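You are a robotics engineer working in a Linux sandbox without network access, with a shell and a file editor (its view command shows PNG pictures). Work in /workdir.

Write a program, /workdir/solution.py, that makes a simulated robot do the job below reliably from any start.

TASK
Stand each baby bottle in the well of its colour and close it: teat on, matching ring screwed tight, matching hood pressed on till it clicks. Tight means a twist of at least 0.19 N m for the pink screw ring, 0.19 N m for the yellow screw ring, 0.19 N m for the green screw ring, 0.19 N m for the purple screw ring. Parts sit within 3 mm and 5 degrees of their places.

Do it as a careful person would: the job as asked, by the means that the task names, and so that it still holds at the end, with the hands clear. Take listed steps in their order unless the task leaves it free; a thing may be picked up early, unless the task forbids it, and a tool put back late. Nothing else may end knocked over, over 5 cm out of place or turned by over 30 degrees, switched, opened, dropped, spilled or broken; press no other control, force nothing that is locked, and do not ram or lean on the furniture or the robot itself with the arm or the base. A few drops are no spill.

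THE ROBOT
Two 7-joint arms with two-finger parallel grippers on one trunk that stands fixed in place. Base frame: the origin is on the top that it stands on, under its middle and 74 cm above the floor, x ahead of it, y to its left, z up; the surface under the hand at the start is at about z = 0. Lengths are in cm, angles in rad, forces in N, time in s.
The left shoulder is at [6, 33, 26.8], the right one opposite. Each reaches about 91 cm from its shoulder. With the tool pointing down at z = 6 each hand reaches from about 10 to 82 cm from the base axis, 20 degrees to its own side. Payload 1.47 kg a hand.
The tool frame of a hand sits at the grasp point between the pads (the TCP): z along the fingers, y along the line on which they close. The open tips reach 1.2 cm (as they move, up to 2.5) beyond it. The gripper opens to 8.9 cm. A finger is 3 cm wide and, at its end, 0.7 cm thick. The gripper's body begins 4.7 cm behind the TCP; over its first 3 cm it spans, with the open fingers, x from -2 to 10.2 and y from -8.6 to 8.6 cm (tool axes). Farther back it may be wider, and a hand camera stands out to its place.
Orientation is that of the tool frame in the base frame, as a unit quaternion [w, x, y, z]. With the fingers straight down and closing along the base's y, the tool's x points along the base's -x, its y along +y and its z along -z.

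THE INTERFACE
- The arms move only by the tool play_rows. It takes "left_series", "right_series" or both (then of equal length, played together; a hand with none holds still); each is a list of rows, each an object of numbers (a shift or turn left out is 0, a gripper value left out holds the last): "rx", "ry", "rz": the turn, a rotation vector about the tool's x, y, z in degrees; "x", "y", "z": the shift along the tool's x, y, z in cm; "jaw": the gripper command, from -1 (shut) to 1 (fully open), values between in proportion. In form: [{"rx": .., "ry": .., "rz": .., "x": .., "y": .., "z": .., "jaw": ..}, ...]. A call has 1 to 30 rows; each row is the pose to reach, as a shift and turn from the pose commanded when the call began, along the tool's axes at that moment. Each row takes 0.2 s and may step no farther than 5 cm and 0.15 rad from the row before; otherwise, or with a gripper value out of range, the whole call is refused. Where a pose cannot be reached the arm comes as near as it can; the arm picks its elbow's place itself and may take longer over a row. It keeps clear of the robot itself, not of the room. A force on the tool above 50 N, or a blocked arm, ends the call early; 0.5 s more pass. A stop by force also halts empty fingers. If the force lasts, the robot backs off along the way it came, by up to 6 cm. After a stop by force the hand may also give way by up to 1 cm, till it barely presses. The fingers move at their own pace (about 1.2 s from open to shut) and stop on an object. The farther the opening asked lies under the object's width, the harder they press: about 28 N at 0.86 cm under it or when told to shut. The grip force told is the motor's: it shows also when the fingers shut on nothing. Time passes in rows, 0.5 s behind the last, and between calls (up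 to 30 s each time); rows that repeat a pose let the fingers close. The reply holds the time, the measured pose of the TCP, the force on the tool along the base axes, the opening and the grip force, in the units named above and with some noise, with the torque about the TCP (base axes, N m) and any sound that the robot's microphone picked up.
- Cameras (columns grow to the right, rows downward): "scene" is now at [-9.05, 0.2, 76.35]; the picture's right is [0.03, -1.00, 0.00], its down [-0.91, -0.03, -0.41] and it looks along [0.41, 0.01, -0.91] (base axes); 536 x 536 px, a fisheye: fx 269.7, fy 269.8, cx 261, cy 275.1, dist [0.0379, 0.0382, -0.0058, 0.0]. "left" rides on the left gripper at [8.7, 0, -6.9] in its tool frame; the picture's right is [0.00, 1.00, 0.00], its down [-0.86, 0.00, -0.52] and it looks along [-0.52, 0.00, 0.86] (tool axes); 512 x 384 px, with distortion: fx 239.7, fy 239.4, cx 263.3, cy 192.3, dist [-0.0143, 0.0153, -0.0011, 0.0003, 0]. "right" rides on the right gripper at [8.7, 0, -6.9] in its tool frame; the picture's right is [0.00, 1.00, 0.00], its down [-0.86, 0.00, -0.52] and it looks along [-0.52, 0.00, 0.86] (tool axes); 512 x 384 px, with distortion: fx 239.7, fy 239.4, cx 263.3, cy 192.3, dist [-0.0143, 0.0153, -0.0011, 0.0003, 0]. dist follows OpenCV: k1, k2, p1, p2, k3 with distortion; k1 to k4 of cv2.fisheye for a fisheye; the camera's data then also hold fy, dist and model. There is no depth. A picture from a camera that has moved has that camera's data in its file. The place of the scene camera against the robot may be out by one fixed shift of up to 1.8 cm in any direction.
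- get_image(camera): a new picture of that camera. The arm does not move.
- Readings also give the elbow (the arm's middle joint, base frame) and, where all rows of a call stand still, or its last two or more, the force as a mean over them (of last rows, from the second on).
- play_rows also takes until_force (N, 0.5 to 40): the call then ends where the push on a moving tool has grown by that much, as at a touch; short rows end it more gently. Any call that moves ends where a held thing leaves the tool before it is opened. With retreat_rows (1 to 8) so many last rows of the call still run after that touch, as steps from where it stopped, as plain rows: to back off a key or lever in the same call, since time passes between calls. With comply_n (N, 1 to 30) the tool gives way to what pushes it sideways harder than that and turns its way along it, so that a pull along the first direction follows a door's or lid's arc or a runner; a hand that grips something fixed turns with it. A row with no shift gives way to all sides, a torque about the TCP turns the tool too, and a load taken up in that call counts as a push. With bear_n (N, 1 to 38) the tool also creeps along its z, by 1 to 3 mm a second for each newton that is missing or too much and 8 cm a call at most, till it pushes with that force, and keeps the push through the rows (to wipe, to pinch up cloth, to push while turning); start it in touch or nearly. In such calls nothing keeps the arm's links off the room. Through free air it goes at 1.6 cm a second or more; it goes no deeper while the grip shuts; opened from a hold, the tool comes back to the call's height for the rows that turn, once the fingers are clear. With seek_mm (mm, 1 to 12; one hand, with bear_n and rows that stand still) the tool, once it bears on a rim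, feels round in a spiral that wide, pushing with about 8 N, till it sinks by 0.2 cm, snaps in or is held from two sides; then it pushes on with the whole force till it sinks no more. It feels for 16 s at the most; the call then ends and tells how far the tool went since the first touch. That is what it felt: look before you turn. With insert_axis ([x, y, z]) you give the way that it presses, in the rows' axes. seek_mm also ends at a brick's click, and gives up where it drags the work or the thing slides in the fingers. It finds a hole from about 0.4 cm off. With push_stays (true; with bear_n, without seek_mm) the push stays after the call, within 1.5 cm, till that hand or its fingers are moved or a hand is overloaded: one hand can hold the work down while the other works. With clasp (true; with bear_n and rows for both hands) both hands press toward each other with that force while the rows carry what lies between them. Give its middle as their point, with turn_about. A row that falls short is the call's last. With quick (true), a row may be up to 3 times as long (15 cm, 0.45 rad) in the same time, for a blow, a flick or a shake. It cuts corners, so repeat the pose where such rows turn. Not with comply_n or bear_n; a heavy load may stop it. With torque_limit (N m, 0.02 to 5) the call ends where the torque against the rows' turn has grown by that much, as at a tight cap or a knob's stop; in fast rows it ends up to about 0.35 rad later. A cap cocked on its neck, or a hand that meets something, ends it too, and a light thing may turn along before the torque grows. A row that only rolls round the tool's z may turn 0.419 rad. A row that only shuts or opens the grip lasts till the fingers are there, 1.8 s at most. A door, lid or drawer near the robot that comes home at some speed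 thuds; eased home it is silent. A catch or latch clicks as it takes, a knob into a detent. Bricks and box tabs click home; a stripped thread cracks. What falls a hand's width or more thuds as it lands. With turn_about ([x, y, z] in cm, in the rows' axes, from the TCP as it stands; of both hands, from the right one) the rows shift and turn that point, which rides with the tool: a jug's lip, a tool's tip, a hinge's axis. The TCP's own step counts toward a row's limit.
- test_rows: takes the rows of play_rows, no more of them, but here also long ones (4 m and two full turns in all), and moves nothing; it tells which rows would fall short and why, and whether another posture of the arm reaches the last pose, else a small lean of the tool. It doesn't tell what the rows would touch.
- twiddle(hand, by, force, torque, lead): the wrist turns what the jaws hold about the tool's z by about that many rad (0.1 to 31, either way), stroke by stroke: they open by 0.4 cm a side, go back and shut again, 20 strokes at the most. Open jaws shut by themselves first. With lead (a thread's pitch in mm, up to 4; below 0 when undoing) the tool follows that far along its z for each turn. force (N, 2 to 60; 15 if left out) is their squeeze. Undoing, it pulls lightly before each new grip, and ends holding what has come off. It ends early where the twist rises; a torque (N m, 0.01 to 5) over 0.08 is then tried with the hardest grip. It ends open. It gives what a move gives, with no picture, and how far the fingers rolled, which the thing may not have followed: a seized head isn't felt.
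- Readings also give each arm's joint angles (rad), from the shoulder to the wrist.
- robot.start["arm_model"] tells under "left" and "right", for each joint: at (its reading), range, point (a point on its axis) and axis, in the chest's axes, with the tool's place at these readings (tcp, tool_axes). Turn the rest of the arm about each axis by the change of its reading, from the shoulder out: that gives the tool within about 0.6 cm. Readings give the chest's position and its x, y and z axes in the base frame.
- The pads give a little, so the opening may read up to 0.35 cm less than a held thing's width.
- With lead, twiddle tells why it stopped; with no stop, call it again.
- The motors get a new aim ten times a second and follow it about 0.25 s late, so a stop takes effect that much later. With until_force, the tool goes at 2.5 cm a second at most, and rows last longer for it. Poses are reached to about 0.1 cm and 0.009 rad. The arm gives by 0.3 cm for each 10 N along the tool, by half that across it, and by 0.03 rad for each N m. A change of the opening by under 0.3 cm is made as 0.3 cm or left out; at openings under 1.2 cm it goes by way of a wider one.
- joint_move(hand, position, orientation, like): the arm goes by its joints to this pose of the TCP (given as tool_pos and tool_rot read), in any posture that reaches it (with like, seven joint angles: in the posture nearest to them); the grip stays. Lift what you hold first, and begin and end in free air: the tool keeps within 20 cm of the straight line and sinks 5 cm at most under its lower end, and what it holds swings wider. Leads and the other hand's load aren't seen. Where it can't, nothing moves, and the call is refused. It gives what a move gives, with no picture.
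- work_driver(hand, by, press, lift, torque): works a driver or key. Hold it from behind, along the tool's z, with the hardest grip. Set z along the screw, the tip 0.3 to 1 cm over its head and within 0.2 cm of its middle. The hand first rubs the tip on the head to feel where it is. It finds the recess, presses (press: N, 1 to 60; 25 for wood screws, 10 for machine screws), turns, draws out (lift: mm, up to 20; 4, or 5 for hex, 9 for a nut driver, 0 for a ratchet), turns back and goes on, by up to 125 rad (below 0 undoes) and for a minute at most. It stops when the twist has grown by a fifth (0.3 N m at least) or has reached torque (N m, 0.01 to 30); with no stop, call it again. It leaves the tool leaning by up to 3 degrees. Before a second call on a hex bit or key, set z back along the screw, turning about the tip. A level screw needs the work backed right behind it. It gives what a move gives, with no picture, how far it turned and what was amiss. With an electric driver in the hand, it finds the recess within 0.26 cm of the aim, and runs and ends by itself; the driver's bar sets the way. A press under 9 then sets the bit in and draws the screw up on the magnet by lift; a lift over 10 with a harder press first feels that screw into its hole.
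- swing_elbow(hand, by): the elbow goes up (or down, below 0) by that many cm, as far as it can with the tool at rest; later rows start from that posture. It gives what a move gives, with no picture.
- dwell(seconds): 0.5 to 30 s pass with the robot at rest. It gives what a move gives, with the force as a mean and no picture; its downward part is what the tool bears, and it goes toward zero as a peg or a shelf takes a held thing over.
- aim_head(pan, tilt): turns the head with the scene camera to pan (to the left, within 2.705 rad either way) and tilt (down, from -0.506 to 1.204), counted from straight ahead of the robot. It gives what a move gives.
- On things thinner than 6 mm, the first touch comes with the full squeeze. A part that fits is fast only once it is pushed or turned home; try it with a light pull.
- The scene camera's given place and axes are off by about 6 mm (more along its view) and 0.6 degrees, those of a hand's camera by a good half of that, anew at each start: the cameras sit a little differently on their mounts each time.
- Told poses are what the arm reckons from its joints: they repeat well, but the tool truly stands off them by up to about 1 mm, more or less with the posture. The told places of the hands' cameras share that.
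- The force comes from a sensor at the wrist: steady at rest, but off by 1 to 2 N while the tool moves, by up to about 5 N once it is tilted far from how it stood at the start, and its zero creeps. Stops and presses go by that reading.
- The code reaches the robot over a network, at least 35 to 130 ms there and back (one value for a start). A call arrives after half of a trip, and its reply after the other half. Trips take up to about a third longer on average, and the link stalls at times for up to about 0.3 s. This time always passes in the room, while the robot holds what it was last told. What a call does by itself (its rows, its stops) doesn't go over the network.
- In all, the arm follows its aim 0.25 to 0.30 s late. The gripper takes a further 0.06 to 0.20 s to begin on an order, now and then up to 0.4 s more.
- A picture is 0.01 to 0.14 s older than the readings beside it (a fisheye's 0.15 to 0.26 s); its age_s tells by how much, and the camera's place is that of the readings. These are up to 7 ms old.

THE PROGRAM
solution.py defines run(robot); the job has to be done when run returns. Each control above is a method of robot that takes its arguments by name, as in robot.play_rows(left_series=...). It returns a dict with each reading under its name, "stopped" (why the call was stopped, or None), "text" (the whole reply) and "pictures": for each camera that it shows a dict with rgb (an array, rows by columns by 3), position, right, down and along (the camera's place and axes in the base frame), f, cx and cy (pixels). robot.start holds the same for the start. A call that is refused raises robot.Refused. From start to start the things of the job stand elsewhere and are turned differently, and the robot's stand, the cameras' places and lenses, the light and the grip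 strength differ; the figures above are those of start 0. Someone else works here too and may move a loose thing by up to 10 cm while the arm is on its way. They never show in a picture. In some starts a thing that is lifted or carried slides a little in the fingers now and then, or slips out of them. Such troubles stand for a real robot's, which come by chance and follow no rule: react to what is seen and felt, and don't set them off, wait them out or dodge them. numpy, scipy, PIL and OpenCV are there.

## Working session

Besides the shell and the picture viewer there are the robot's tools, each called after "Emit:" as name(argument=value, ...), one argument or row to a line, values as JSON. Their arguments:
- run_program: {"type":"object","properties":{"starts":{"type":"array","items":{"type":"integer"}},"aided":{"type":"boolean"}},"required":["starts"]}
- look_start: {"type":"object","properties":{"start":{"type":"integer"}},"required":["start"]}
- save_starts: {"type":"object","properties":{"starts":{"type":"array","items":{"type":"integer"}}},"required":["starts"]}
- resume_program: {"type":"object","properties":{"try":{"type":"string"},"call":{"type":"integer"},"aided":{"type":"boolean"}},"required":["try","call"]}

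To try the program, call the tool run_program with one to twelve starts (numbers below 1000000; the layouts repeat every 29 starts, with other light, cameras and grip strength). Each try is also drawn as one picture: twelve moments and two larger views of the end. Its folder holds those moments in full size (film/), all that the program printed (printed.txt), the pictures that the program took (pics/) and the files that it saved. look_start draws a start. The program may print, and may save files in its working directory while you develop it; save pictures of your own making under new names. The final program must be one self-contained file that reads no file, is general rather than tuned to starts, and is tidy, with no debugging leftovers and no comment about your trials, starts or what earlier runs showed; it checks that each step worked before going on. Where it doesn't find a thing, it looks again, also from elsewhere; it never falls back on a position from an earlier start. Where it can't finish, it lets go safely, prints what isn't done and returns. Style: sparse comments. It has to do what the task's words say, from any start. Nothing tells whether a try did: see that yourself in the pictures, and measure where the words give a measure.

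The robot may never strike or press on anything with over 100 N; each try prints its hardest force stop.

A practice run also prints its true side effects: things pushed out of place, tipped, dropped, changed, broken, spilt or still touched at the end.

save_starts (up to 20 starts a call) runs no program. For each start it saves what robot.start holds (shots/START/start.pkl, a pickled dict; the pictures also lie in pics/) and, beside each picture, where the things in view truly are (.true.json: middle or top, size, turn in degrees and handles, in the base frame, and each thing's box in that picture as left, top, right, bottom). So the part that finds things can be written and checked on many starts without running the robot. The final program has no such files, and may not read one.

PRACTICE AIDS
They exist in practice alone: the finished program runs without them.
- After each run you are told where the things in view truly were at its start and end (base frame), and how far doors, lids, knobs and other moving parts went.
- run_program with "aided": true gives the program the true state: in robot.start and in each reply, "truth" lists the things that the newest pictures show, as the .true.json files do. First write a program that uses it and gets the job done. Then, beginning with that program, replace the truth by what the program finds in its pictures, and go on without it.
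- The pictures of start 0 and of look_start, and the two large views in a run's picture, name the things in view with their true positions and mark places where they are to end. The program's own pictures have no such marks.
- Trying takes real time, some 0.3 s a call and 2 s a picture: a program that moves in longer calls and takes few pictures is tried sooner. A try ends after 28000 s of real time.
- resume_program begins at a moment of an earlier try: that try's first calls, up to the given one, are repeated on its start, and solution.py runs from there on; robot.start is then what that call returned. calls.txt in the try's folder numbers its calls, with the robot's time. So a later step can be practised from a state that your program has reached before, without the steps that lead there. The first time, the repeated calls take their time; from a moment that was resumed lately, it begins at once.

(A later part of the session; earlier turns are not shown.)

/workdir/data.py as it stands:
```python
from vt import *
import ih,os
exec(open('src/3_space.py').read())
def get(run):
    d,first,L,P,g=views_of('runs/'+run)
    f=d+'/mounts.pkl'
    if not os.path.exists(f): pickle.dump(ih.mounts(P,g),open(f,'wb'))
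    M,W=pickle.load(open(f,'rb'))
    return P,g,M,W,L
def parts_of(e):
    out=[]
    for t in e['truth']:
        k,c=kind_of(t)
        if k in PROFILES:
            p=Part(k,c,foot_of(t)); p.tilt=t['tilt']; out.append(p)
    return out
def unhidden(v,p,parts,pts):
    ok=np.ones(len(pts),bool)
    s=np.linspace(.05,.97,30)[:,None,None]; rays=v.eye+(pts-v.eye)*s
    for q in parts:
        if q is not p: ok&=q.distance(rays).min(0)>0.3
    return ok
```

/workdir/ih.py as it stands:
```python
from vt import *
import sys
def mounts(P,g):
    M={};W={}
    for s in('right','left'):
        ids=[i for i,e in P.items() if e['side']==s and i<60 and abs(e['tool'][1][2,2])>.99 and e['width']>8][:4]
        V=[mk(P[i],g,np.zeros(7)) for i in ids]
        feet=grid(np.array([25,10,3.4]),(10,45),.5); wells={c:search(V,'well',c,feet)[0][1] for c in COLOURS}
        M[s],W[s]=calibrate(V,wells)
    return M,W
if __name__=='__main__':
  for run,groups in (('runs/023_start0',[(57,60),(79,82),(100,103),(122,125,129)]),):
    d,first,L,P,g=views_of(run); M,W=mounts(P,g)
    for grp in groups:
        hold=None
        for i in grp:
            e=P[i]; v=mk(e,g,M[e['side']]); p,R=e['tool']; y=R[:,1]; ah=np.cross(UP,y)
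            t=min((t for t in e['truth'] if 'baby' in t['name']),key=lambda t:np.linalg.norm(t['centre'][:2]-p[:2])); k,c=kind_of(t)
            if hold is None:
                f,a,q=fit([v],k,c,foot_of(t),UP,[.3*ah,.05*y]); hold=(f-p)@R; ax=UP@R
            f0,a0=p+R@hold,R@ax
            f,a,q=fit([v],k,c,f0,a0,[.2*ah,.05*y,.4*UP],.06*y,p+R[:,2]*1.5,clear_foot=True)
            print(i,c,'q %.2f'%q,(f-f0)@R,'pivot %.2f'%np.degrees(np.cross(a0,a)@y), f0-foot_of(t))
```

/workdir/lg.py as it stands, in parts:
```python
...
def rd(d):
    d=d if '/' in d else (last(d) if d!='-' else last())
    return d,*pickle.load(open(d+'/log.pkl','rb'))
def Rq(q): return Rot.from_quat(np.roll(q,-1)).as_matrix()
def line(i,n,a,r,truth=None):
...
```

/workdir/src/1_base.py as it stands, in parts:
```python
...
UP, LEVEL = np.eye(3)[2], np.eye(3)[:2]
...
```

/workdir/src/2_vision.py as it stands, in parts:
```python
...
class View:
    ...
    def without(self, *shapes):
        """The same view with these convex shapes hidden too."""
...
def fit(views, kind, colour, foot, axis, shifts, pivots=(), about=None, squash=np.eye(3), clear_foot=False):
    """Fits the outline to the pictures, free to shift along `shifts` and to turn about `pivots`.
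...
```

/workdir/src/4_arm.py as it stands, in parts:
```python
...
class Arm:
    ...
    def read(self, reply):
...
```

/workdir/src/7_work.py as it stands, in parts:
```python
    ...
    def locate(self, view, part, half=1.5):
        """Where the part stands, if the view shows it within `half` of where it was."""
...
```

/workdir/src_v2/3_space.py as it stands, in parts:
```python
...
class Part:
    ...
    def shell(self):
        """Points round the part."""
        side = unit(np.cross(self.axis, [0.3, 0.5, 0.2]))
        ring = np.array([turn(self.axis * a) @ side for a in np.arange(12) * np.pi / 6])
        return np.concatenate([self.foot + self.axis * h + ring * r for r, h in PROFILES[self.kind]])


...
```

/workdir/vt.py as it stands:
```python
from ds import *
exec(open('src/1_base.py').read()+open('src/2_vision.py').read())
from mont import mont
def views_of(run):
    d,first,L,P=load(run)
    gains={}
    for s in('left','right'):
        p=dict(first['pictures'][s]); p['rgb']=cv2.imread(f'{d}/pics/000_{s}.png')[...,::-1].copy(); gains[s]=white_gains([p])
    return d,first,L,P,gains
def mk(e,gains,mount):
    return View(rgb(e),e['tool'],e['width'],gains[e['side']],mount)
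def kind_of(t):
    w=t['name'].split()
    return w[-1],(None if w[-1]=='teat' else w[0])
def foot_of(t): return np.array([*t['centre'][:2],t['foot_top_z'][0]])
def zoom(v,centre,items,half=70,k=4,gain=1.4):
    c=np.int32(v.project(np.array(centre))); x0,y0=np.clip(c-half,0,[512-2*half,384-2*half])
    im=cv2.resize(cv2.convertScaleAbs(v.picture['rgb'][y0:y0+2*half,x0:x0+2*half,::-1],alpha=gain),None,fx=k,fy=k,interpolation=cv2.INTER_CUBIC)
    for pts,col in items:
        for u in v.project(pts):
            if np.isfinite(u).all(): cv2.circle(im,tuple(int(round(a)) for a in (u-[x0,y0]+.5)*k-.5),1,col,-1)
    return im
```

```bash
cd /workdir; f(){ grep -v "test every\|rejected\|\] found\|locate.*12.00" runs/029_start$1/notes.txt | awk -v a="$2" -v b="$3" '{n=substr($1,2)+0} n>=a&&n<=b' | cut -c1-${4:-150}; }; echo S3; grep -B3 SETBACK runs/029_start3/notes.txt | cut -c1-120| head -5; echo S6; grep -B3 SETBACK runs/029_start6/notes.txt | cut -c1-120 | head -5; echo S5; f 5 58 100 | head; python3 lg.py runs/029_start5 294 299 | cut -c1-200; grep -A12 Traceback runs/029_start5/notes.txt | tail -3; grep "line.*in " runs/029_start5/notes.txt | tail -6; echo S7; grep -n "SETBACK\|=====" runs/029_start7/notes.txt | tail -7 | cut -c1-80;  echo S15; grep -n "SETBACK\|=====\|RELAY\|corner" runs/029_start15/notes.txt | cut -c1-80
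```

```text
S3
[64] ===== yellow 0
[68] test every row is in reach
[69] pick yellow bottle right lean 0.00 fold 0 cost 0.31
[70] SETBACK the yellow bottle is not where it was
--
S6
[75] pick yellow bottle left lean 0.00 fold 0 cost 0.30
[76] locate yellow bottle 1.50 score 0.07 quality 0.60 [42.41 48.36  0.  ]
[76] locate yellow bottle 13.00 score 0.07 quality 0.60 [42.41 48.36  0.  ]
[76] SETBACK the yellow bottle is not where it was
--
S5
[75] missing ()
[79] pick pink bottle right lean 0.00 fold 0 cost 0.01
[80] locate pink bottle 1.50 score 0.33 quality 0.76 [38.65 -5.73  0.  ]
[83] locate pink bottle 1.50 score 0.44 quality 0.85 [38.66 -5.69  0.  ]
[87] in hand pink bottle quality 0.93 shift [-0.07  0.01 -0.  ] pivot 0.00 foot [38.62 -5.63  0.  ]
[88] carry at 15.19 goal cost 0.14
[90] in hand pink bottle quality 0.76 shift [ 0.03 -0.    0.11] pivot -0.10 foot [25.15 13.23  5.77]
[90] seat well pink quality 0.94 shift [-0.05  0.01  0.  ] [24.98 13.23  3.4 ]
[92] put pink bottle True high 0.21 off [0.05 0.06 0.21] [0.1 0.5 0.6]
[95] seat bottle pink quality 0.54 shift [0.01 0.09 0.  ] [24.98 13.31  0.8 ]
294 test every row is in reach
295 play l n6 t472 [ 19.41 -34.62  21.14] yaw-10 ln0 F[-0.2, -0.2, -0.1] Tz-0.01 w7.05/0.1  
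      [295] pick yellow ring left lean 0.00 fold 0 cost 2.93
296 img left
      [296] locate yellow ring 1.50 score 0.55 quality 1.00 [ 19.25 -34.72   0.  ]
297 play l n1 t472 [ 19.24 -34.72  21.08] yaw-10 ln0 F[0.1, 0.3, 0.3] Tz0.0 w7.05/0.2  
298 play l n30 t474 [ 19.27 -34.79  19.93] yaw-10 ln0 F[-0.3, 0.3, 0.0] Tz-0.01 w7.05/0.0 {'until_force': 6} 
299 play_rows REFUSED row 1 steps farther than a row can; nothing moved
  File "solution.py", line 1358, in <genexpr>
    if self.done[colour] == number and all(self.persist(action, colour, *args) for action, *args in actions):
                                           ~~~~~~~~~~~~^^^^^^^^^^^^^^^^^^^^^^^
  File "solution.py", line 626, in lower
  File "solution.py", line 591, in follow
  File "solution.py", line 575, in play
  File "solution.py", line 1397, in f
S7
154:[215] ===== purple 1
167:[235] ===== pink 2
194:[293] ===== yellow 2
220:[333] SETBACK the yellow ring does not go into its place
268:[422] ===== green 2
293:[476] ===== purple 2
314:[507] SETBACK the left hand fell short
S15
38:[45] corner green ring [16.  20.5  0. ] (1.48, 2.20)
39:[45] corner teat [15.5 28.5  0. ] (3.97, 99)
40:[45] RELAY teat
50:[65] corner yellow ring [17.  0.  0.] (0.03, 0.03)
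51:[65] ===== pink 0
64:[85] ===== yellow 0
77:[105] ===== green 0
90:[125] ===== purple 0
103:[146] ===== pink 1
116:[166] ===== yellow 1
129:[185] ===== green 1
142:[204] ===== purple 1
155:[224] ===== pink 2
180:[276] ===== yellow 2
208:[332] ===== green 2
239:[376] SETBACK the green ring does not go into its place
295:[479] ===== purple 2
321:[533] ===== pink 3
338:[563] ===== yellow 3
352:[584] ===== green 3
369:[615] ===== purple 3
```

```bash
cd /workdir; cat > nt.sh <<'EOF'
#!/bin/bash
grep -v "test every\|rejected\|\] found\|locate.*12.00" runs/$1/notes.txt | awk -v a="$2" -v b="$3" '{n=substr($1,2)+0} n>=a&&n<=b' | cut -c1-${4:-150}
EOF
chmod +x nt.sh; ./nt.sh 029_start7 305 333; python3 lg.py runs/029_start7 309 311 "yellow" | cut -c1-300; ./nt.sh 029_start7 495 510 200;  python3 lg.py runs/029_start7 499 510 -j | cut -c1-200 | grep -v "^  "
```

```text
[307] in hand yellow ring quality 1.00 shift [-0.02 -0.01  0.  ] pivot 0.00 foot [21.36 -6.61 -0.  ]
[308] carry at 20.03 goal cost 0.79
[310] in hand yellow ring quality 0.82 shift [-0.02 -0.02  0.01] pivot -0.41 foot [24.71 24.47 17.46]
[310] seat bottle yellow quality 0.61 shift [ 0.15 -0.09  0.  ] [24.93 24.36  0.8 ]
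[312] put yellow ring True high 0.67 off [-0.04 -0.02  0.67] [ 0.3 -1.2  0.9]
[314] in hand yellow ring quality 0.79 shift [-0.02  0.02  0.02] pivot -0.16 foot [24.87 24.32 16.94]
[314] seat bottle yellow quality 0.64 shift [ 0.   -0.04  0.  ] [24.94 24.32  0.8 ]
[316] put yellow ring True high 0.60 off [0.06 0.01 0.6 ] [ 0.5 -1.2  1.3]
[318] in hand yellow ring quality 0.80 shift [0.   0.   0.05] pivot 0.01 foot [24.83 24.32 16.96]
[318] seat bottle yellow quality 0.64 shift [0.01 0.   0.  ] [24.95 24.32  0.8 ]
[320] put yellow ring True high 0.63 off [0.04 0.01 0.63] [ 0.2 -1.1  2.8]
[322] in hand yellow ring quality 0.80 shift [-0.02  0.02  0.01] pivot -0.08 foot [24.88 24.2  16.95]
[322] seat bottle yellow quality 0.64 shift [ 0.01 -0.    0.  ] [24.96 24.32  0.8 ]
[324] put yellow ring True high 0.30 off [-0.01 -0.02  0.3 ] [ 0.6 -1.2  1. ]
[326] in hand yellow ring quality 0.79 shift [ 0.02 -0.   -0.14] pivot -1.22 foot [24.95 24.48 17.19]
[326] seat bottle yellow quality 0.64 shift [ 0.02 -0.03  0.  ] [24.98 24.3   0.8 ]
[328] put yellow ring True high 0.75 off [ 0.09 -0.03  0.75] [ 0.6 -1.2  1.2]
[330] in hand yellow ring quality 0.77 shift [ 0.01 -0.01  0.06] pivot -0.46 foot [24.66 24.27 16.89]
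[330] seat bottle yellow quality 0.61 shift [-0.01  0.01  0.  ] [24.98 24.3   0.8 ]
[332] put yellow ring True high 0.68 off [ 0.01 -0.    0.68] [ 0.3 -1.1  2.3]
[333] SETBACK the yellow ring does not go into its place
309 play l n17 t514 [24.75 24.48 20.  ] yaw40 ln0 F[0.5, -1.3, 1.2] Tz0.02 w5.48/27.1   [25.0, 24.3, 6.6]/0/157 [24.7, 24.5, 18.4]/0/-178
310 img left [25.0, 24.3, 6.6]/0/157 [24.7, 24.5, 18.4]/0/-178 [46.0, 50.1, 2.3]/0/150
      [310] in hand yellow ring quality 0.82 shift [-0.02 -0.02  0.01] pivot -0.41 foot [24.71 24.47 17.46]
      [310] seat bottle yellow quality 0.61 shift [ 0.15 -0.09  0.  ] [24.93 24.36  0.8 ]
311 play l n1 t515 [24.92 24.35 19.5 ] yaw40 ln0 F[0.2, -1.2, 0.9] Tz0.02 w5.48/26.9   [25.0, 24.3, 6.6]/0/157 [24.9, 24.3, 17.9]/1/-179
[495] test left hand would fall short: row 13, 14, 15, 16, 17, 18, 19, 20, 21, 22, 23, 24, 25 (row 13: joint 6, 7 at its end (1 is at the shoulder); short by 4.9 cm and 0.209 rad; another posture of t
[496] test left hand would fall short: row 21 (row 21: joint 1, 6, 7 at its end (1 is at the shoulder); short by 4.9 cm and 0.0 rad; another posture of the arm reaches the last pose)
[497] test left hand would fall short: row 19, 22 (row 19: joint 6, 7 at its end (1 is at the shoulder); short by 3.0 cm and 0.122 rad; another posture of the arm reaches the last pose)
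[498] carry at 20.19 goal cost 0.70
[501] in hand purple ring quality 1.00 shift [-0.03 -0.03 -0.04] pivot 0.00 foot [25.01  6.74 17.63]
[501] seat bottle purple quality 0.75 shift [ 0.02 -0.    0.  ] [25.09  6.82  0.8 ]
[503] put purple ring True high 0.10 off [-0.04 -0.02  0.1 ] [ 0.9 -1.4  1.3]
[506] seat bottle purple quality 0.89 shift [-0.03  0.01  0.  ] [25.06  6.83  0.8 ]
[506] check ([25.09  6.77 11.85], [-0.01 -0.03  1.  ], 0.91)
[507] SETBACK the left hand fell short
499 play l n30 t838 [26.01  8.34 20.24] yaw-80 ln8 F[0.9, -1.2, 1.3] Tz0.02 w5.45/25.0 J[ 2.9 -0.7 -1.5  2.1  2.5 -1.3 -2.9]  
500 play l n3 t839 [24.95  6.59 20.28] yaw260 ln8 F[1.1, -1.2, 1.4] Tz0.03 w5.45/24.7 J[ 3.  -0.7 -1.5  2.1  2.4 -1.4 -3.1]  
501 img left
502 play l n1 t840 [24.96  6.72 19.68] yaw260 ln8 F[0.9, -1.0, 1.4] Tz0.03 w5.45/24.6 J[ 3.  -0.7 -1.5  2.1  2.4 -1.4 -3.1]  
503 play l n23 t845 [24.99  6.65 14.6 ] yaw260 ln8 F[0.9, -1.4, 1.3] Tz0.02 w5.4/24.0 J[ 3.  -0.8 -1.6  2.2  2.2 -1.3 -3. ] {'until_force': 4.0} ["stopped in row 23 (left hand): the force on the tool 
504 play l n2 t846 [25.02  6.68 14.73] yaw260 ln8 F[1.0, -1.3, 1.4] Tz0.02 w7.0/0.1 J[ 3.  -0.8 -1.6  2.2  2.2 -1.3 -3. ]  
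505 play l n3 t848 [25.01  6.64 23.09] yaw260 ln8 F[1.0, -1.0, 1.3] Tz0.02 w7.0/0.1 J[ 3.  -0.8 -1.4  2.   2.4 -1.5 -3. ]  
506 img left
507 play l n3 t849 [24.89  6.61 29.18] yaw260 ln8 F[0.9, -1.1, 1.3] Tz0.02 w7.0/0.0 J[ 3.  -0.8 -1.3  1.9  2.4 -1.7 -3.1]  
508 img left
509 play l n2 t850 [24.89  6.6  29.18] yaw260 ln8 F[0.8, -1.2, 1.3] Tz0.02 w7.0/0.2 J[ 3.  -0.8 -1.3  1.9  2.4 -1.7 -3.1]  
510 play l n2 t851 [24.86  6.6  29.4 ] yaw260 ln8 F[1.0, -1.3, 1.4] Tz0.03 w7.0/0.0 J[ 3.  -0.8 -1.3  1.9  2.4 -1.7 -3.1]  
```

```bash
cd /workdir; ./nt.sh 029_start15 348 376 | grep "put\|seat"; ./nt.sh 029_start15 545 563;  python3 lg.py runs/029_start15 546 563 "pink bottle hood" | cut -c1-230 | grep -v "^  "; ./nt.sh 029_start15 595 615 | grep "hood"; ./nt.sh 029_start5 92 300 | grep "=====\|SETB\|put"|cut -c1-100
```

```text
[354] seat bottle green quality 0.79 shift [-0.05 -0.07  0.  ] [25.1  25.73  0.8 ]
[356] put green ring False high 4.12 off [0.   0.05 4.12] [0.5 0.6 0. ]
[358] seat bottle green quality 0.78 shift [-0.01  0.01  0.  ] [25.09 25.73  0.8 ]
[359] put green ring False high 3.92 off [ 0.05 -0.05  3.92] [0.5 0.1 0.3]
[361] seat bottle green quality 0.80 shift [-0.01  0.    0.  ] [25.09 25.74  0.8 ]
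[363] put green ring False high 5.17 off [0.02 0.09 5.17] [ 0.6  0.3 -0.1]
[365] seat bottle green quality 0.70 shift [-0.  0.  0.] [25.09 25.74  0.8 ]
[367] put green ring False high 5.17 off [-0.09 -0.2   5.17] [ 0.3  0.3 -0.4]
[369] seat bottle green quality 0.72 shift [0.01 0.01 0.  ] [25.1  25.75  0.8 ]
[371] put green ring False high 5.16 off [ 0.16 -0.07  5.16] [ 0.2  0.2 -0.3]
[373] seat bottle green quality 0.72 shift [0. 0. 0.] [25.1  25.75  0.8 ]
[375] put green ring True high 0.97 off [0.13 0.05 0.97] [0.2 0.1 1.2]
[545] carry at 21.87 goal cost 0.87
[547] in hand pink hood quality 0.77 shift [-0.03  0.01  0.01] pivot -0.35 foot [25.11 43.18 17.41]
[547] seat bottle pink quality 0.72 shift [-0.02 -0.02  0.  ] [25.05 43.23  0.8 ]
[549] put pink hood True high -0.04 off [ 0.1   0.02 -0.04] [-0.2 -0.4  1.1]
[550] hood [25.45 43.44 12.53] False False
[553] seat bottle pink quality 0.75 shift [0.07 0.01 0.  ] [25.12 43.24  0.8 ]
[553] check ([25.55 43.47 13.  ], [0.09 0.01 1.  ], 0.61)
[560] hood touch [25.18 43.21 19.93] [-0.2 -0.1  1.4] False
[561] hood press [25.32 43.41 19.93] [-0.7 -0.2  3.1] False
[563] ===== yellow 3
546 play l n12 t883 [25.29 43.28 21.79] yaw30 ln8 F[-0.1, -0.3, -0.2] Tz-0.02 w4.84/24.2   [25.3, 43.3, 19.7]/0/105
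547 img left [25.3, 43.3, 19.7]/0/105
548 play l n1 t884 [25.25 43.39 21.32] yaw30 ln7 F[-0.1, -0.4, 0.0] Tz-0.02 w4.84/24.2   [25.3, 43.4, 19.2]/1/105
549 play l n18 t888 [25.26 43.33 17.34] yaw30 ln7 F[-0.2, -0.4, 1.1] Tz-0.02 w5.36/27.3 {'until_force': 4.0} ["stopped in row 18 (left hand): the force on the tool changed by as much as was asked; the commanded pose now lies on th
550 play l n15 t892 [25.55 43.46 16.91] yaw30 ln7 F[-0.9, 1.0, 19.4] Tz-0.03 w5.36/28.0 {'until_force': 19}  [25.6, 43.5, 15.0]/8/105
551 play l n2 t894 [25.6  43.48 17.  ] yaw30 ln7 F[-0.1, -0.2, 0.3] Tz-0.02 w7.0/0.0   [25.8, 43.4, 15.1]/9/105
552 play l n3 t895 [25.19 43.4  21.99] yaw30 ln7 F[0.0, -0.1, -0.1] Tz-0.03 w7.0/0.0   [25.8, 43.4, 15.1]/9/105
553 img left [25.8, 43.4, 15.1]/9/105
554 play l n3 t896 [29.21 45.46 34.01] yaw30 ln8 F[0.0, -0.3, 0.2] Tz-0.02 w7.0/0.1   [25.8, 43.4, 15.1]/9/105
555 join l n0 t898 [29.11 45.22 33.95] yaw-0 ln0 F[0.1, 0.0, 0.3] Tz-0.01 w7.0/0.0   [25.8, 43.4, 15.1]/9/105
556 test every row is in reach [25.8, 43.4, 15.1]/9/105
557 play l n4 t899 [25.16 43.23 22.05] yaw0 ln0 F[0.0, 0.0, 0.3] Tz-0.01 w0.0/19.0   [25.8, 43.4, 15.1]/9/105
558 play l n2 t900 [25.16 43.24 22.09] yaw0 ln0 F[0.0, 0.1, 0.2] Tz-0.01 w0.0/18.8   [25.8, 43.4, 15.1]/9/105
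559 play l n1 t901 [25.14 43.22 21.96] yaw-0 ln0 F[0.1, 0.0, 0.3] Tz-0.01 w0.0/19.3   [25.8, 43.4, 15.1]/9/105
560 play l n12 t904 [25.18 43.21 19.93] yaw-0 ln0 F[-0.2, -0.1, 1.4] Tz-0.01 w0.0/18.1 {'until_force': 3} ["stopped in row 11 (left hand): the force on the tool changed by as much as was asked; the commanded pose now lies on the r
561 play l n17 t907 [25.32 43.41 19.93] yaw-0 ln1 F[-0.7, -0.2, 3.1] Tz-0.02 w0.0/19.2 {'until_force': 24} ["stopped in row 16 (left hand): the force on the tool changed by as much as was asked; the commanded pose now lies on the 
562 play l n2 t908 [25.31 43.4  23.89] yaw-0 ln1 F[-0.3, -0.2, 0.0] Tz-0.02 w0.0/19.0   [25.8, 43.5, 15.0]/9/105
563 img left [25.8, 43.5, 15.0]/9/105
[596] in hand green hood quality 0.95 shift [0.01 0.01 0.  ] pivot 0.00 foot [36.39 17.56  0.  ]
[599] in hand green hood quality 0.82 shift [-0.05 -0.02  0.03] pivot -0.82 foot [24.97 25.77 17.43]
[601] put green hood True high -0.03 off [ 0.09 -0.02 -0.03] [-0.2  0.4  0.5]
[602] hood [25.4  25.67 12.55] False False
[612] hood touch [25.18 25.58 19.54] [-0.2  0.1  0.8] True
[613] hood press [25.27 25.55 19.57] [-0.5  0.   1.6] False
[92] put pink bottle True high 0.21 off [0.05 0.06 0.21] [0.1 0.5 0.6]
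[95] ===== yellow 0
[112] put yellow bottle True high 0.11 off [0.   0.01 0.11] [-0.1  0.5  0.6]
[115] ===== green 0
[132] put green bottle True high 0.02 off [0.08 0.04 0.02] [0.2 0.7 0.3]
[135] ===== purple 0
[152] put purple bottle True high -0.08 off [-0.01 -0.02 -0.08] [-0.4  0.4  0.5]
[155] ===== pink 1
[171] put teat True high -0.02 off [ 0.06 -0.06 -0.02] [0.2 0.3 0.8]
[174] ===== yellow 1
[190] put teat True high 0.06 off [ 0.03 -0.12  0.06] [-0.3 -0.2  0.6]
[193] ===== green 1
[212] put teat True high -0.00 off [ 0. -0. -0.] [-0.4  0.6  0.9]
[215] ===== purple 1
[233] put teat True high -0.04 off [ 0.01  0.07 -0.04] [-0.3  0.2  2.2]
[236] ===== pink 2
[255] put pink ring True high -0.03 off [ 0.06  0.11 -0.03] [0.3 0.1 0.5]
[290] ===== yellow 2
```

```bash
cd /workdir; python3 - <<'EOF'
import lg,numpy as np,re,glob
d,f,L=lg.rd('runs/029_start5'); print(repr(L[297][2]['text'][-330:]))
d,f,L=lg.rd('runs/029_start15'); print(lg.line(355,*L[354])[:150]); lg.JJ=True; print(lg.line(356,*L[355])[:250]); print(repr(L[355][2]['text'][-300:]))
print('ring puts: high | ring-bottle | teat-bottle | F T')
for r in sorted(glob.glob('runs/02[89]_start*')):
    d,f,L=lg.rd(r)
    for m in re.finditer(r'\[(\d+)\] put (\w+) ring True high (\S+)',open(d+'/notes.txt').read()):
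        i=int(m[1]); n,a,e=L[i-1]; h='left' if 'left_series' in a else 'right'; p=np.array(e[h+'_tool_pos']); e0=L[i-2][2]
        def near(nm,e=e):
            c=[np.array(t['centre']) for t in e['truth'] if nm in t['name'] and np.hypot(*(np.array(t['centre'])-p)[:2])<2.5]
            return c[0][:2] if c else np.full(2,np.nan)
        if float(m[3])>.15: print(r[5:],i,m[3],'|',near('screw ring',e0)-near('baby',e0),'|',near('teat',e0)-near('baby',e0),'|',np.array(e[h+'_ft_force'])-e0[h+'_ft_force'],np.array(e[h+'_torque'])-e0[h+'_torque'])
EOF
grep -h "\] hood \[" runs/029*/notes.txt | awk '{print $(NF-1),$NF}' | sort | uniq -c
```

```text
": 6.97\nright_grip_force: 0.1\nright_joint angles: [-2.747, 0.089, -0.112, 1.319, 0.007, 1.733, -0.007]\nright_elbow: [-1.41, -35.51, 55.52]\nleft joints allow a turn about the tool's z of: [0.349, -0.524]\nchest position: [0.0, 0.02, 26.8]\nchest axes: [[1.0, 0.0, 0.0], [0.0, 1.0, 0.0], [0.0, 0.0, 1.0]]\nhead pan, tilt: [0.131, 1.201]"
355 play r n1 t574 [25.2  25.68 19.45] yaw120 ln0 F[0.6, 0.0, 0.0] Tz0.01 w5.36/27.7  
356 play r n23 t578 [25.13 25.76 18.46] yaw120 ln0 F[0.5, 0.6, 0.0] Tz0.0 w5.36/27.3 J[ 2.   0.9 -1.2  1.4  0.8  1.4 -1.3] {'until_force': 4.0} 
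"roached as far as the arm can: row 6 (row 6: the arm would meet the other arm; short by 0.5 cm and 0.0 rad)\nright joints allow a turn about the tool's z of: [1.92, 0.0]\nchest position: [0.03, -0.02, 26.79]\nchest axes: [[1.0, 0.0, 0.0], [0.0, 1.0, 0.0], [0.0, 0.0, 1.0]]\nhead pan, tilt: [0.466, 1.182]"
ring puts: high | ring-bottle | teat-bottle | F T
028_start0 265 0.76 | [-0.1 -0.2] | [0.  0.1] | [-0.1  0.4 -0.5] [-0.05 -0.03  0.  ]
028_start0 489 0.64 | [0. 0.] | [ 0.  -0.1] | [ 0.3 -0.2  1.1] [ 0.05  0.08 -0.01]
028_start0 493 0.22 | [ 0.  -0.1] | [ 0.  -0.1] | [-0.3  0.1  0.6] [-0.03 -0.06  0.  ]
028_start1 392 0.36 | [-0.2 -0.1] | [0. 0.] | [ 0.6  0.  -0.1] [ 0.    0.09 -0.01]
029_start15 293 0.55 | [ 0.  -0.2] | [ 0.  -0.1] | [-0.1  0.1 -0.2] [-0.02 -0.01 -0.01]
029_start15 375 0.97 | [ 0.4 -0.1] | [-0.1  0.1] | [-0.5 -0.2  1.3] [ 0.05 -0.02  0.  ]
029_start15 432 0.73 | [ 0.  -0.1] | [-0.1  0.1] | [0.5 0.1 1.2] [0.01 0.07 0.01]
029_start15 436 0.79 | [-0.1 -0.1] | [-0.1  0.1] | [-0.3 -0.1  2.5] [0.04 0.08 0.01]
029_start15 440 0.79 | [-0.1 -0.1] | [-0.1  0.1] | [ 0.2 -0.2  1.7] [0.   0.1  0.04]
029_start2 340 0.69 | [-0.1  0.2] | [0. 0.] | [ 0.  -0.1  0. ] [ 0.01 -0.01 -0.03]
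029_start2 344 0.60 | [-0.1  0. ] | [0.1 0. ] | [-0.1 -0.1  0. ] [ 0.   -0.02 -0.01]
029_start2 402 0.47 | [0.  0.1] | [ 0.  -0.1] | [ 0.   0.2 -0.1] [-0.03 -0.01  0.  ]
029_start4 334 0.70 | [0.  0.1] | [-0.1  0. ] | [-0.2  0.  -0.1] [ 0.01 -0.03  0.  ]
029_start6 232 0.70 | [-0.1 -0.1] | [0.  0.1] | [-0.6  0.5  2.2] [0.1  0.   0.01]
029_start6 236 0.62 | [0. 0.] | [0.  0.1] | [-0.1 -0.1  0.1] [ 0.02 -0.01  0.  ]
029_start6 240 0.60 | [-0.2  0. ] | [-0.1  0.1] | [-0.2  0.2  2.3] [0.06 0.03 0.01]
029_start6 297 0.58 | [-0.1  0.1] | [0. 0.] | [-0.1  0.2  0.9] [ 0.   -0.02  0.01]
      6 False False
     11 False True
      4 True TrueTraceback (most recent call last):
  File "<stdin>", line 12, in <module>
KeyError: 'left_ft_force'
```

```bash
cd /workdir; python3 - <<'EOF'
import lg,numpy as np,re,glob
rows=[]
for r in sorted(glob.glob('runs/029_start*')):
    d,f,L=lg.rd(r); last=f
    for i,(n,a,e) in enumerate(L,1):
        if 'left_tool_pos' not in e: continue
        if n=='play_rows':
            h='left' if 'left_series' in a else 'right'; b=np.array([6,33 if h=='left' else -33])
            if (a.get('bear_n')==37 and len(a[h+'_series'])==6) or a.get('until_force')==19:
                p0,p=np.array(last[h+'_tool_pos']),np.array(e[h+'_tool_pos']); u=p0[:2]-b; R=np.linalg.norm(u); u/=R
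                F=e[h+'_ft_force'][2]-last[h+'_ft_force'][2]; dp=(p-p0)[:2]; Rm=lg.Rq(e[h+'_tool_rot']); R0=lg.Rq(last[h+'_tool_rot'])
                rv=lg.Rot.from_matrix(Rm@R0.T).as_rotvec(degrees=True)
                rows.append((a.get('bear_n',19),R,F,dp@u,dp@[-u[1],u[0]],p[2]-p0[2],np.array(e[h+'_ft_force'][:2])@u,rv[:2]@[-u[1],u[0]],e[h+'_joint angles'][2],'heard' in e['text'],np.degrees(np.arcsin(R0[2,0]))))
        last=e
a=np.array(sorted(rows))
print('kind r F out side dz Fout tilt j3 heard lean'); print(a[a[:,0]==19]); print(a[a[:,0]==37][::4])
EOF
```

```text
kind r F out side dz Fout tilt j3 heard lean
[[ 19.    19.15  12.7    0.23  -0.13  -0.65  -2.17  -0.63   0.19   1.     1.01]
 [ 19.    19.59   1.5    0.17  -0.01  -0.52  -0.29  -0.36   0.27   1.   -15.06]
 [ 19.    20.46  16.7    0.22   0.03  -0.42  -0.45  -0.39  -0.03   0.     0.92]
 [ 19.    21.16  15.9    0.2   -0.01  -0.52  -2.93  -0.46   0.29   1.     0.82]
 [ 19.    21.54  13.3    0.24   0.02  -0.57  -1.44  -1.01   0.17   1.     0.57]
 [ 19.    21.86  18.3    0.32  -0.02  -0.43  -0.32  -0.49   0.22   0.    -7.48]
 [ 19.    25.09  15.7    0.2    0.01  -0.52  -3.29  -0.44   0.07   1.     0.69]
 [ 19.    27.43  14.5    0.29  -0.07  -0.57  -2.03  -0.82   0.07   1.    -0.11]
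 [ 19.    27.82  15.9    0.07  -0.04  -0.56  -3.66  -0.24   0.16   1.     1.03]
 [ 19.    33.53  -1.7    0.04  -0.    -0.45  -0.22   0.11  -0.14   1.     0.69]
 [ 19.    34.46  16.9    0.25  -0.03  -0.49  -3.33  -0.42   0.57   1.    -7.19]
 [ 19.    34.6    0.6    0.08   0.01  -0.12  -0.28   0.18   0.52   1.     0.97]
 [ 19.    34.78   1.5    0.08   0.06  -0.52   0.11  -0.16   0.93   1.   -14.58]
 [ 19.    41.07  15.3    0.15  -0.01  -0.54  -4.83   0.16   0.32   1.     0.41]
 [ 19.    41.26  17.9    0.26   0.19  -0.36  -2.55  -0.36   0.1    0.   -14.95]
 [ 19.    43.11  12.8    0.4    0.    -0.52   0.63  -1.18   0.5    0.     0.67]
 [ 19.    44.04  16.     0.36   0.01  -0.3   -3.27  -0.49   0.21   1.     0.92]
 [ 19.    49.79  11.8    0.1    0.01  -0.6   -1.34  -0.36   0.08   1.   -21.44]
 [ 19.    50.11  16.6    0.12   0.15  -0.25  -2.04  -0.14   0.02   0.   -14.81]
 [ 19.    52.36  12.7    0.16   0.01  -0.57  -2.09  -0.39   0.61   1.     0.28]
 [ 19.    59.38  16.5    0.16  -0.06  -0.18  -1.8   -0.11   0.36   0.     1.02]]
[[37.   19.09 36.1   0.43 -0.04 -0.07 -8.1  -0.58  0.38  0.    0.11]
 [37.   19.24 35.8   0.42 -0.15 -0.13 -7.9  -0.5   0.35  0.   -0.05]
 [37.   21.08 36.    0.47 -0.14 -0.06 -8.52 -0.81  0.46  0.   -0.18]
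 [37.   21.39 36.8   0.48 -0.12 -0.15 -9.55 -0.24  0.38  0.   -0.11]
 [37.   24.98 35.9   0.53 -0.06 -0.09 -7.44 -0.83  0.42  0.    0.55]
 [37.   25.93 35.8   0.52 -0.12 -0.03 -8.04 -0.77  0.46  0.   -0.08]
 [37.   27.32 35.5   0.52  0.04 -0.09 -8.74 -0.65 -0.23  0.   -0.25]
 [37.   32.71 36.1   0.48  0.02 -0.08 -8.45 -0.65  0.49  0.    0.22]
 [37.   33.43 36.3   0.53 -0.04 -0.13 -9.21 -0.35 -0.07  0.   -0.39]
 [37.   34.43 35.1   0.58 -0.06  0.01 -7.65 -0.6   0.52  0.   -0.01]
 [37.   40.97 36.1   0.64 -0.01 -0.07 -7.01 -0.91  0.23  0.    0.11]
 [37.   49.84 36.9   0.55  0.03 -0.19 -9.16 -0.91  0.45  0.   -0.05]
 [37.   50.   37.1   0.59 -0.02 -0.14 -7.47 -1.    0.34  0.   -0.15]
 [37.   61.78 35.6   0.52 -0.01 -0.14 -8.45 -1.12  0.45  0.   -0.05]]
```

```bash
cd /workdir; cat > q4.py <<'EOF'
from data import *
E=[]
for r in sorted(glob.glob('runs/02[89]_start*')):
    try: P,g,M,W,L=get(r[5:])
    except Exception as ex: print(r,'fail'); continue
    N=open(r+'/notes.txt').read()
    for m in re.finditer(r'\[(\d+)\] in hand (\w+) ring .*foot \[(.*)\]\n\[\d+\] seat bottle .*\] \[(.*)\]',N):
        i=int(m[1]); e=P[i]; v=mk(e,g,M[e['side']]); ring=np.array(m[3].split(),float); bot=np.array(m[4].split(),float)
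        if ring[2]<15: continue
        T={p.kind:p for p in parts_of(e) if np.linalg.norm((p.foot-ring)[:2])<2}
        if not {'teat','ring','bottle'}<=set(T): continue
        v2=v.without(Part('ring',m[2],ring).shell())
        f,_,q=fit([v2],'teat',None,np.r_[bot[:2],11.9],UP,.15*LEVEL)
        y=e['tool'][1][:,1]; ah=np.cross(UP,y); B=np.c_[ah,y][:2]
        tr=(T['ring'].foot-T['teat'].foot)[:2]; tb=(T['ring'].foot-T['bottle'].foot)[:2]
        E.append((*(((ring-f)[:2]-tr)@B),*(((ring-bot)[:2]-tr)@B),*(((ring-bot)[:2]-tb)@B),*(tb-tr),q,m[2]=='yellow'))
E=np.array(E); print(len(E)); print('ring-teat by teat | by bottle | ring-bottle | teat off | q')
for s in(E[E[:,-1]==0],E[E[:,-1]==1]): print(s.mean(0)); print(s.std(0))
EOF
python3 q4.py
```

```text
70
ring-teat by teat | by bottle | ring-bottle | teat off | q
[ 0.03 -0.    0.08 -0.03  0.06 -0.01 -0.04  0.01  0.92  0.  ]
[0.05 0.05 0.07 0.09 0.07 0.04 0.06 0.08 0.08 0.  ]
[ 0.02  0.03  0.11 -0.05  0.09  0.02 -0.02  0.06  0.91  1.  ]
[0.09 0.05 0.04 0.06 0.08 0.05 0.04 0.1  0.15 0.  ]
```

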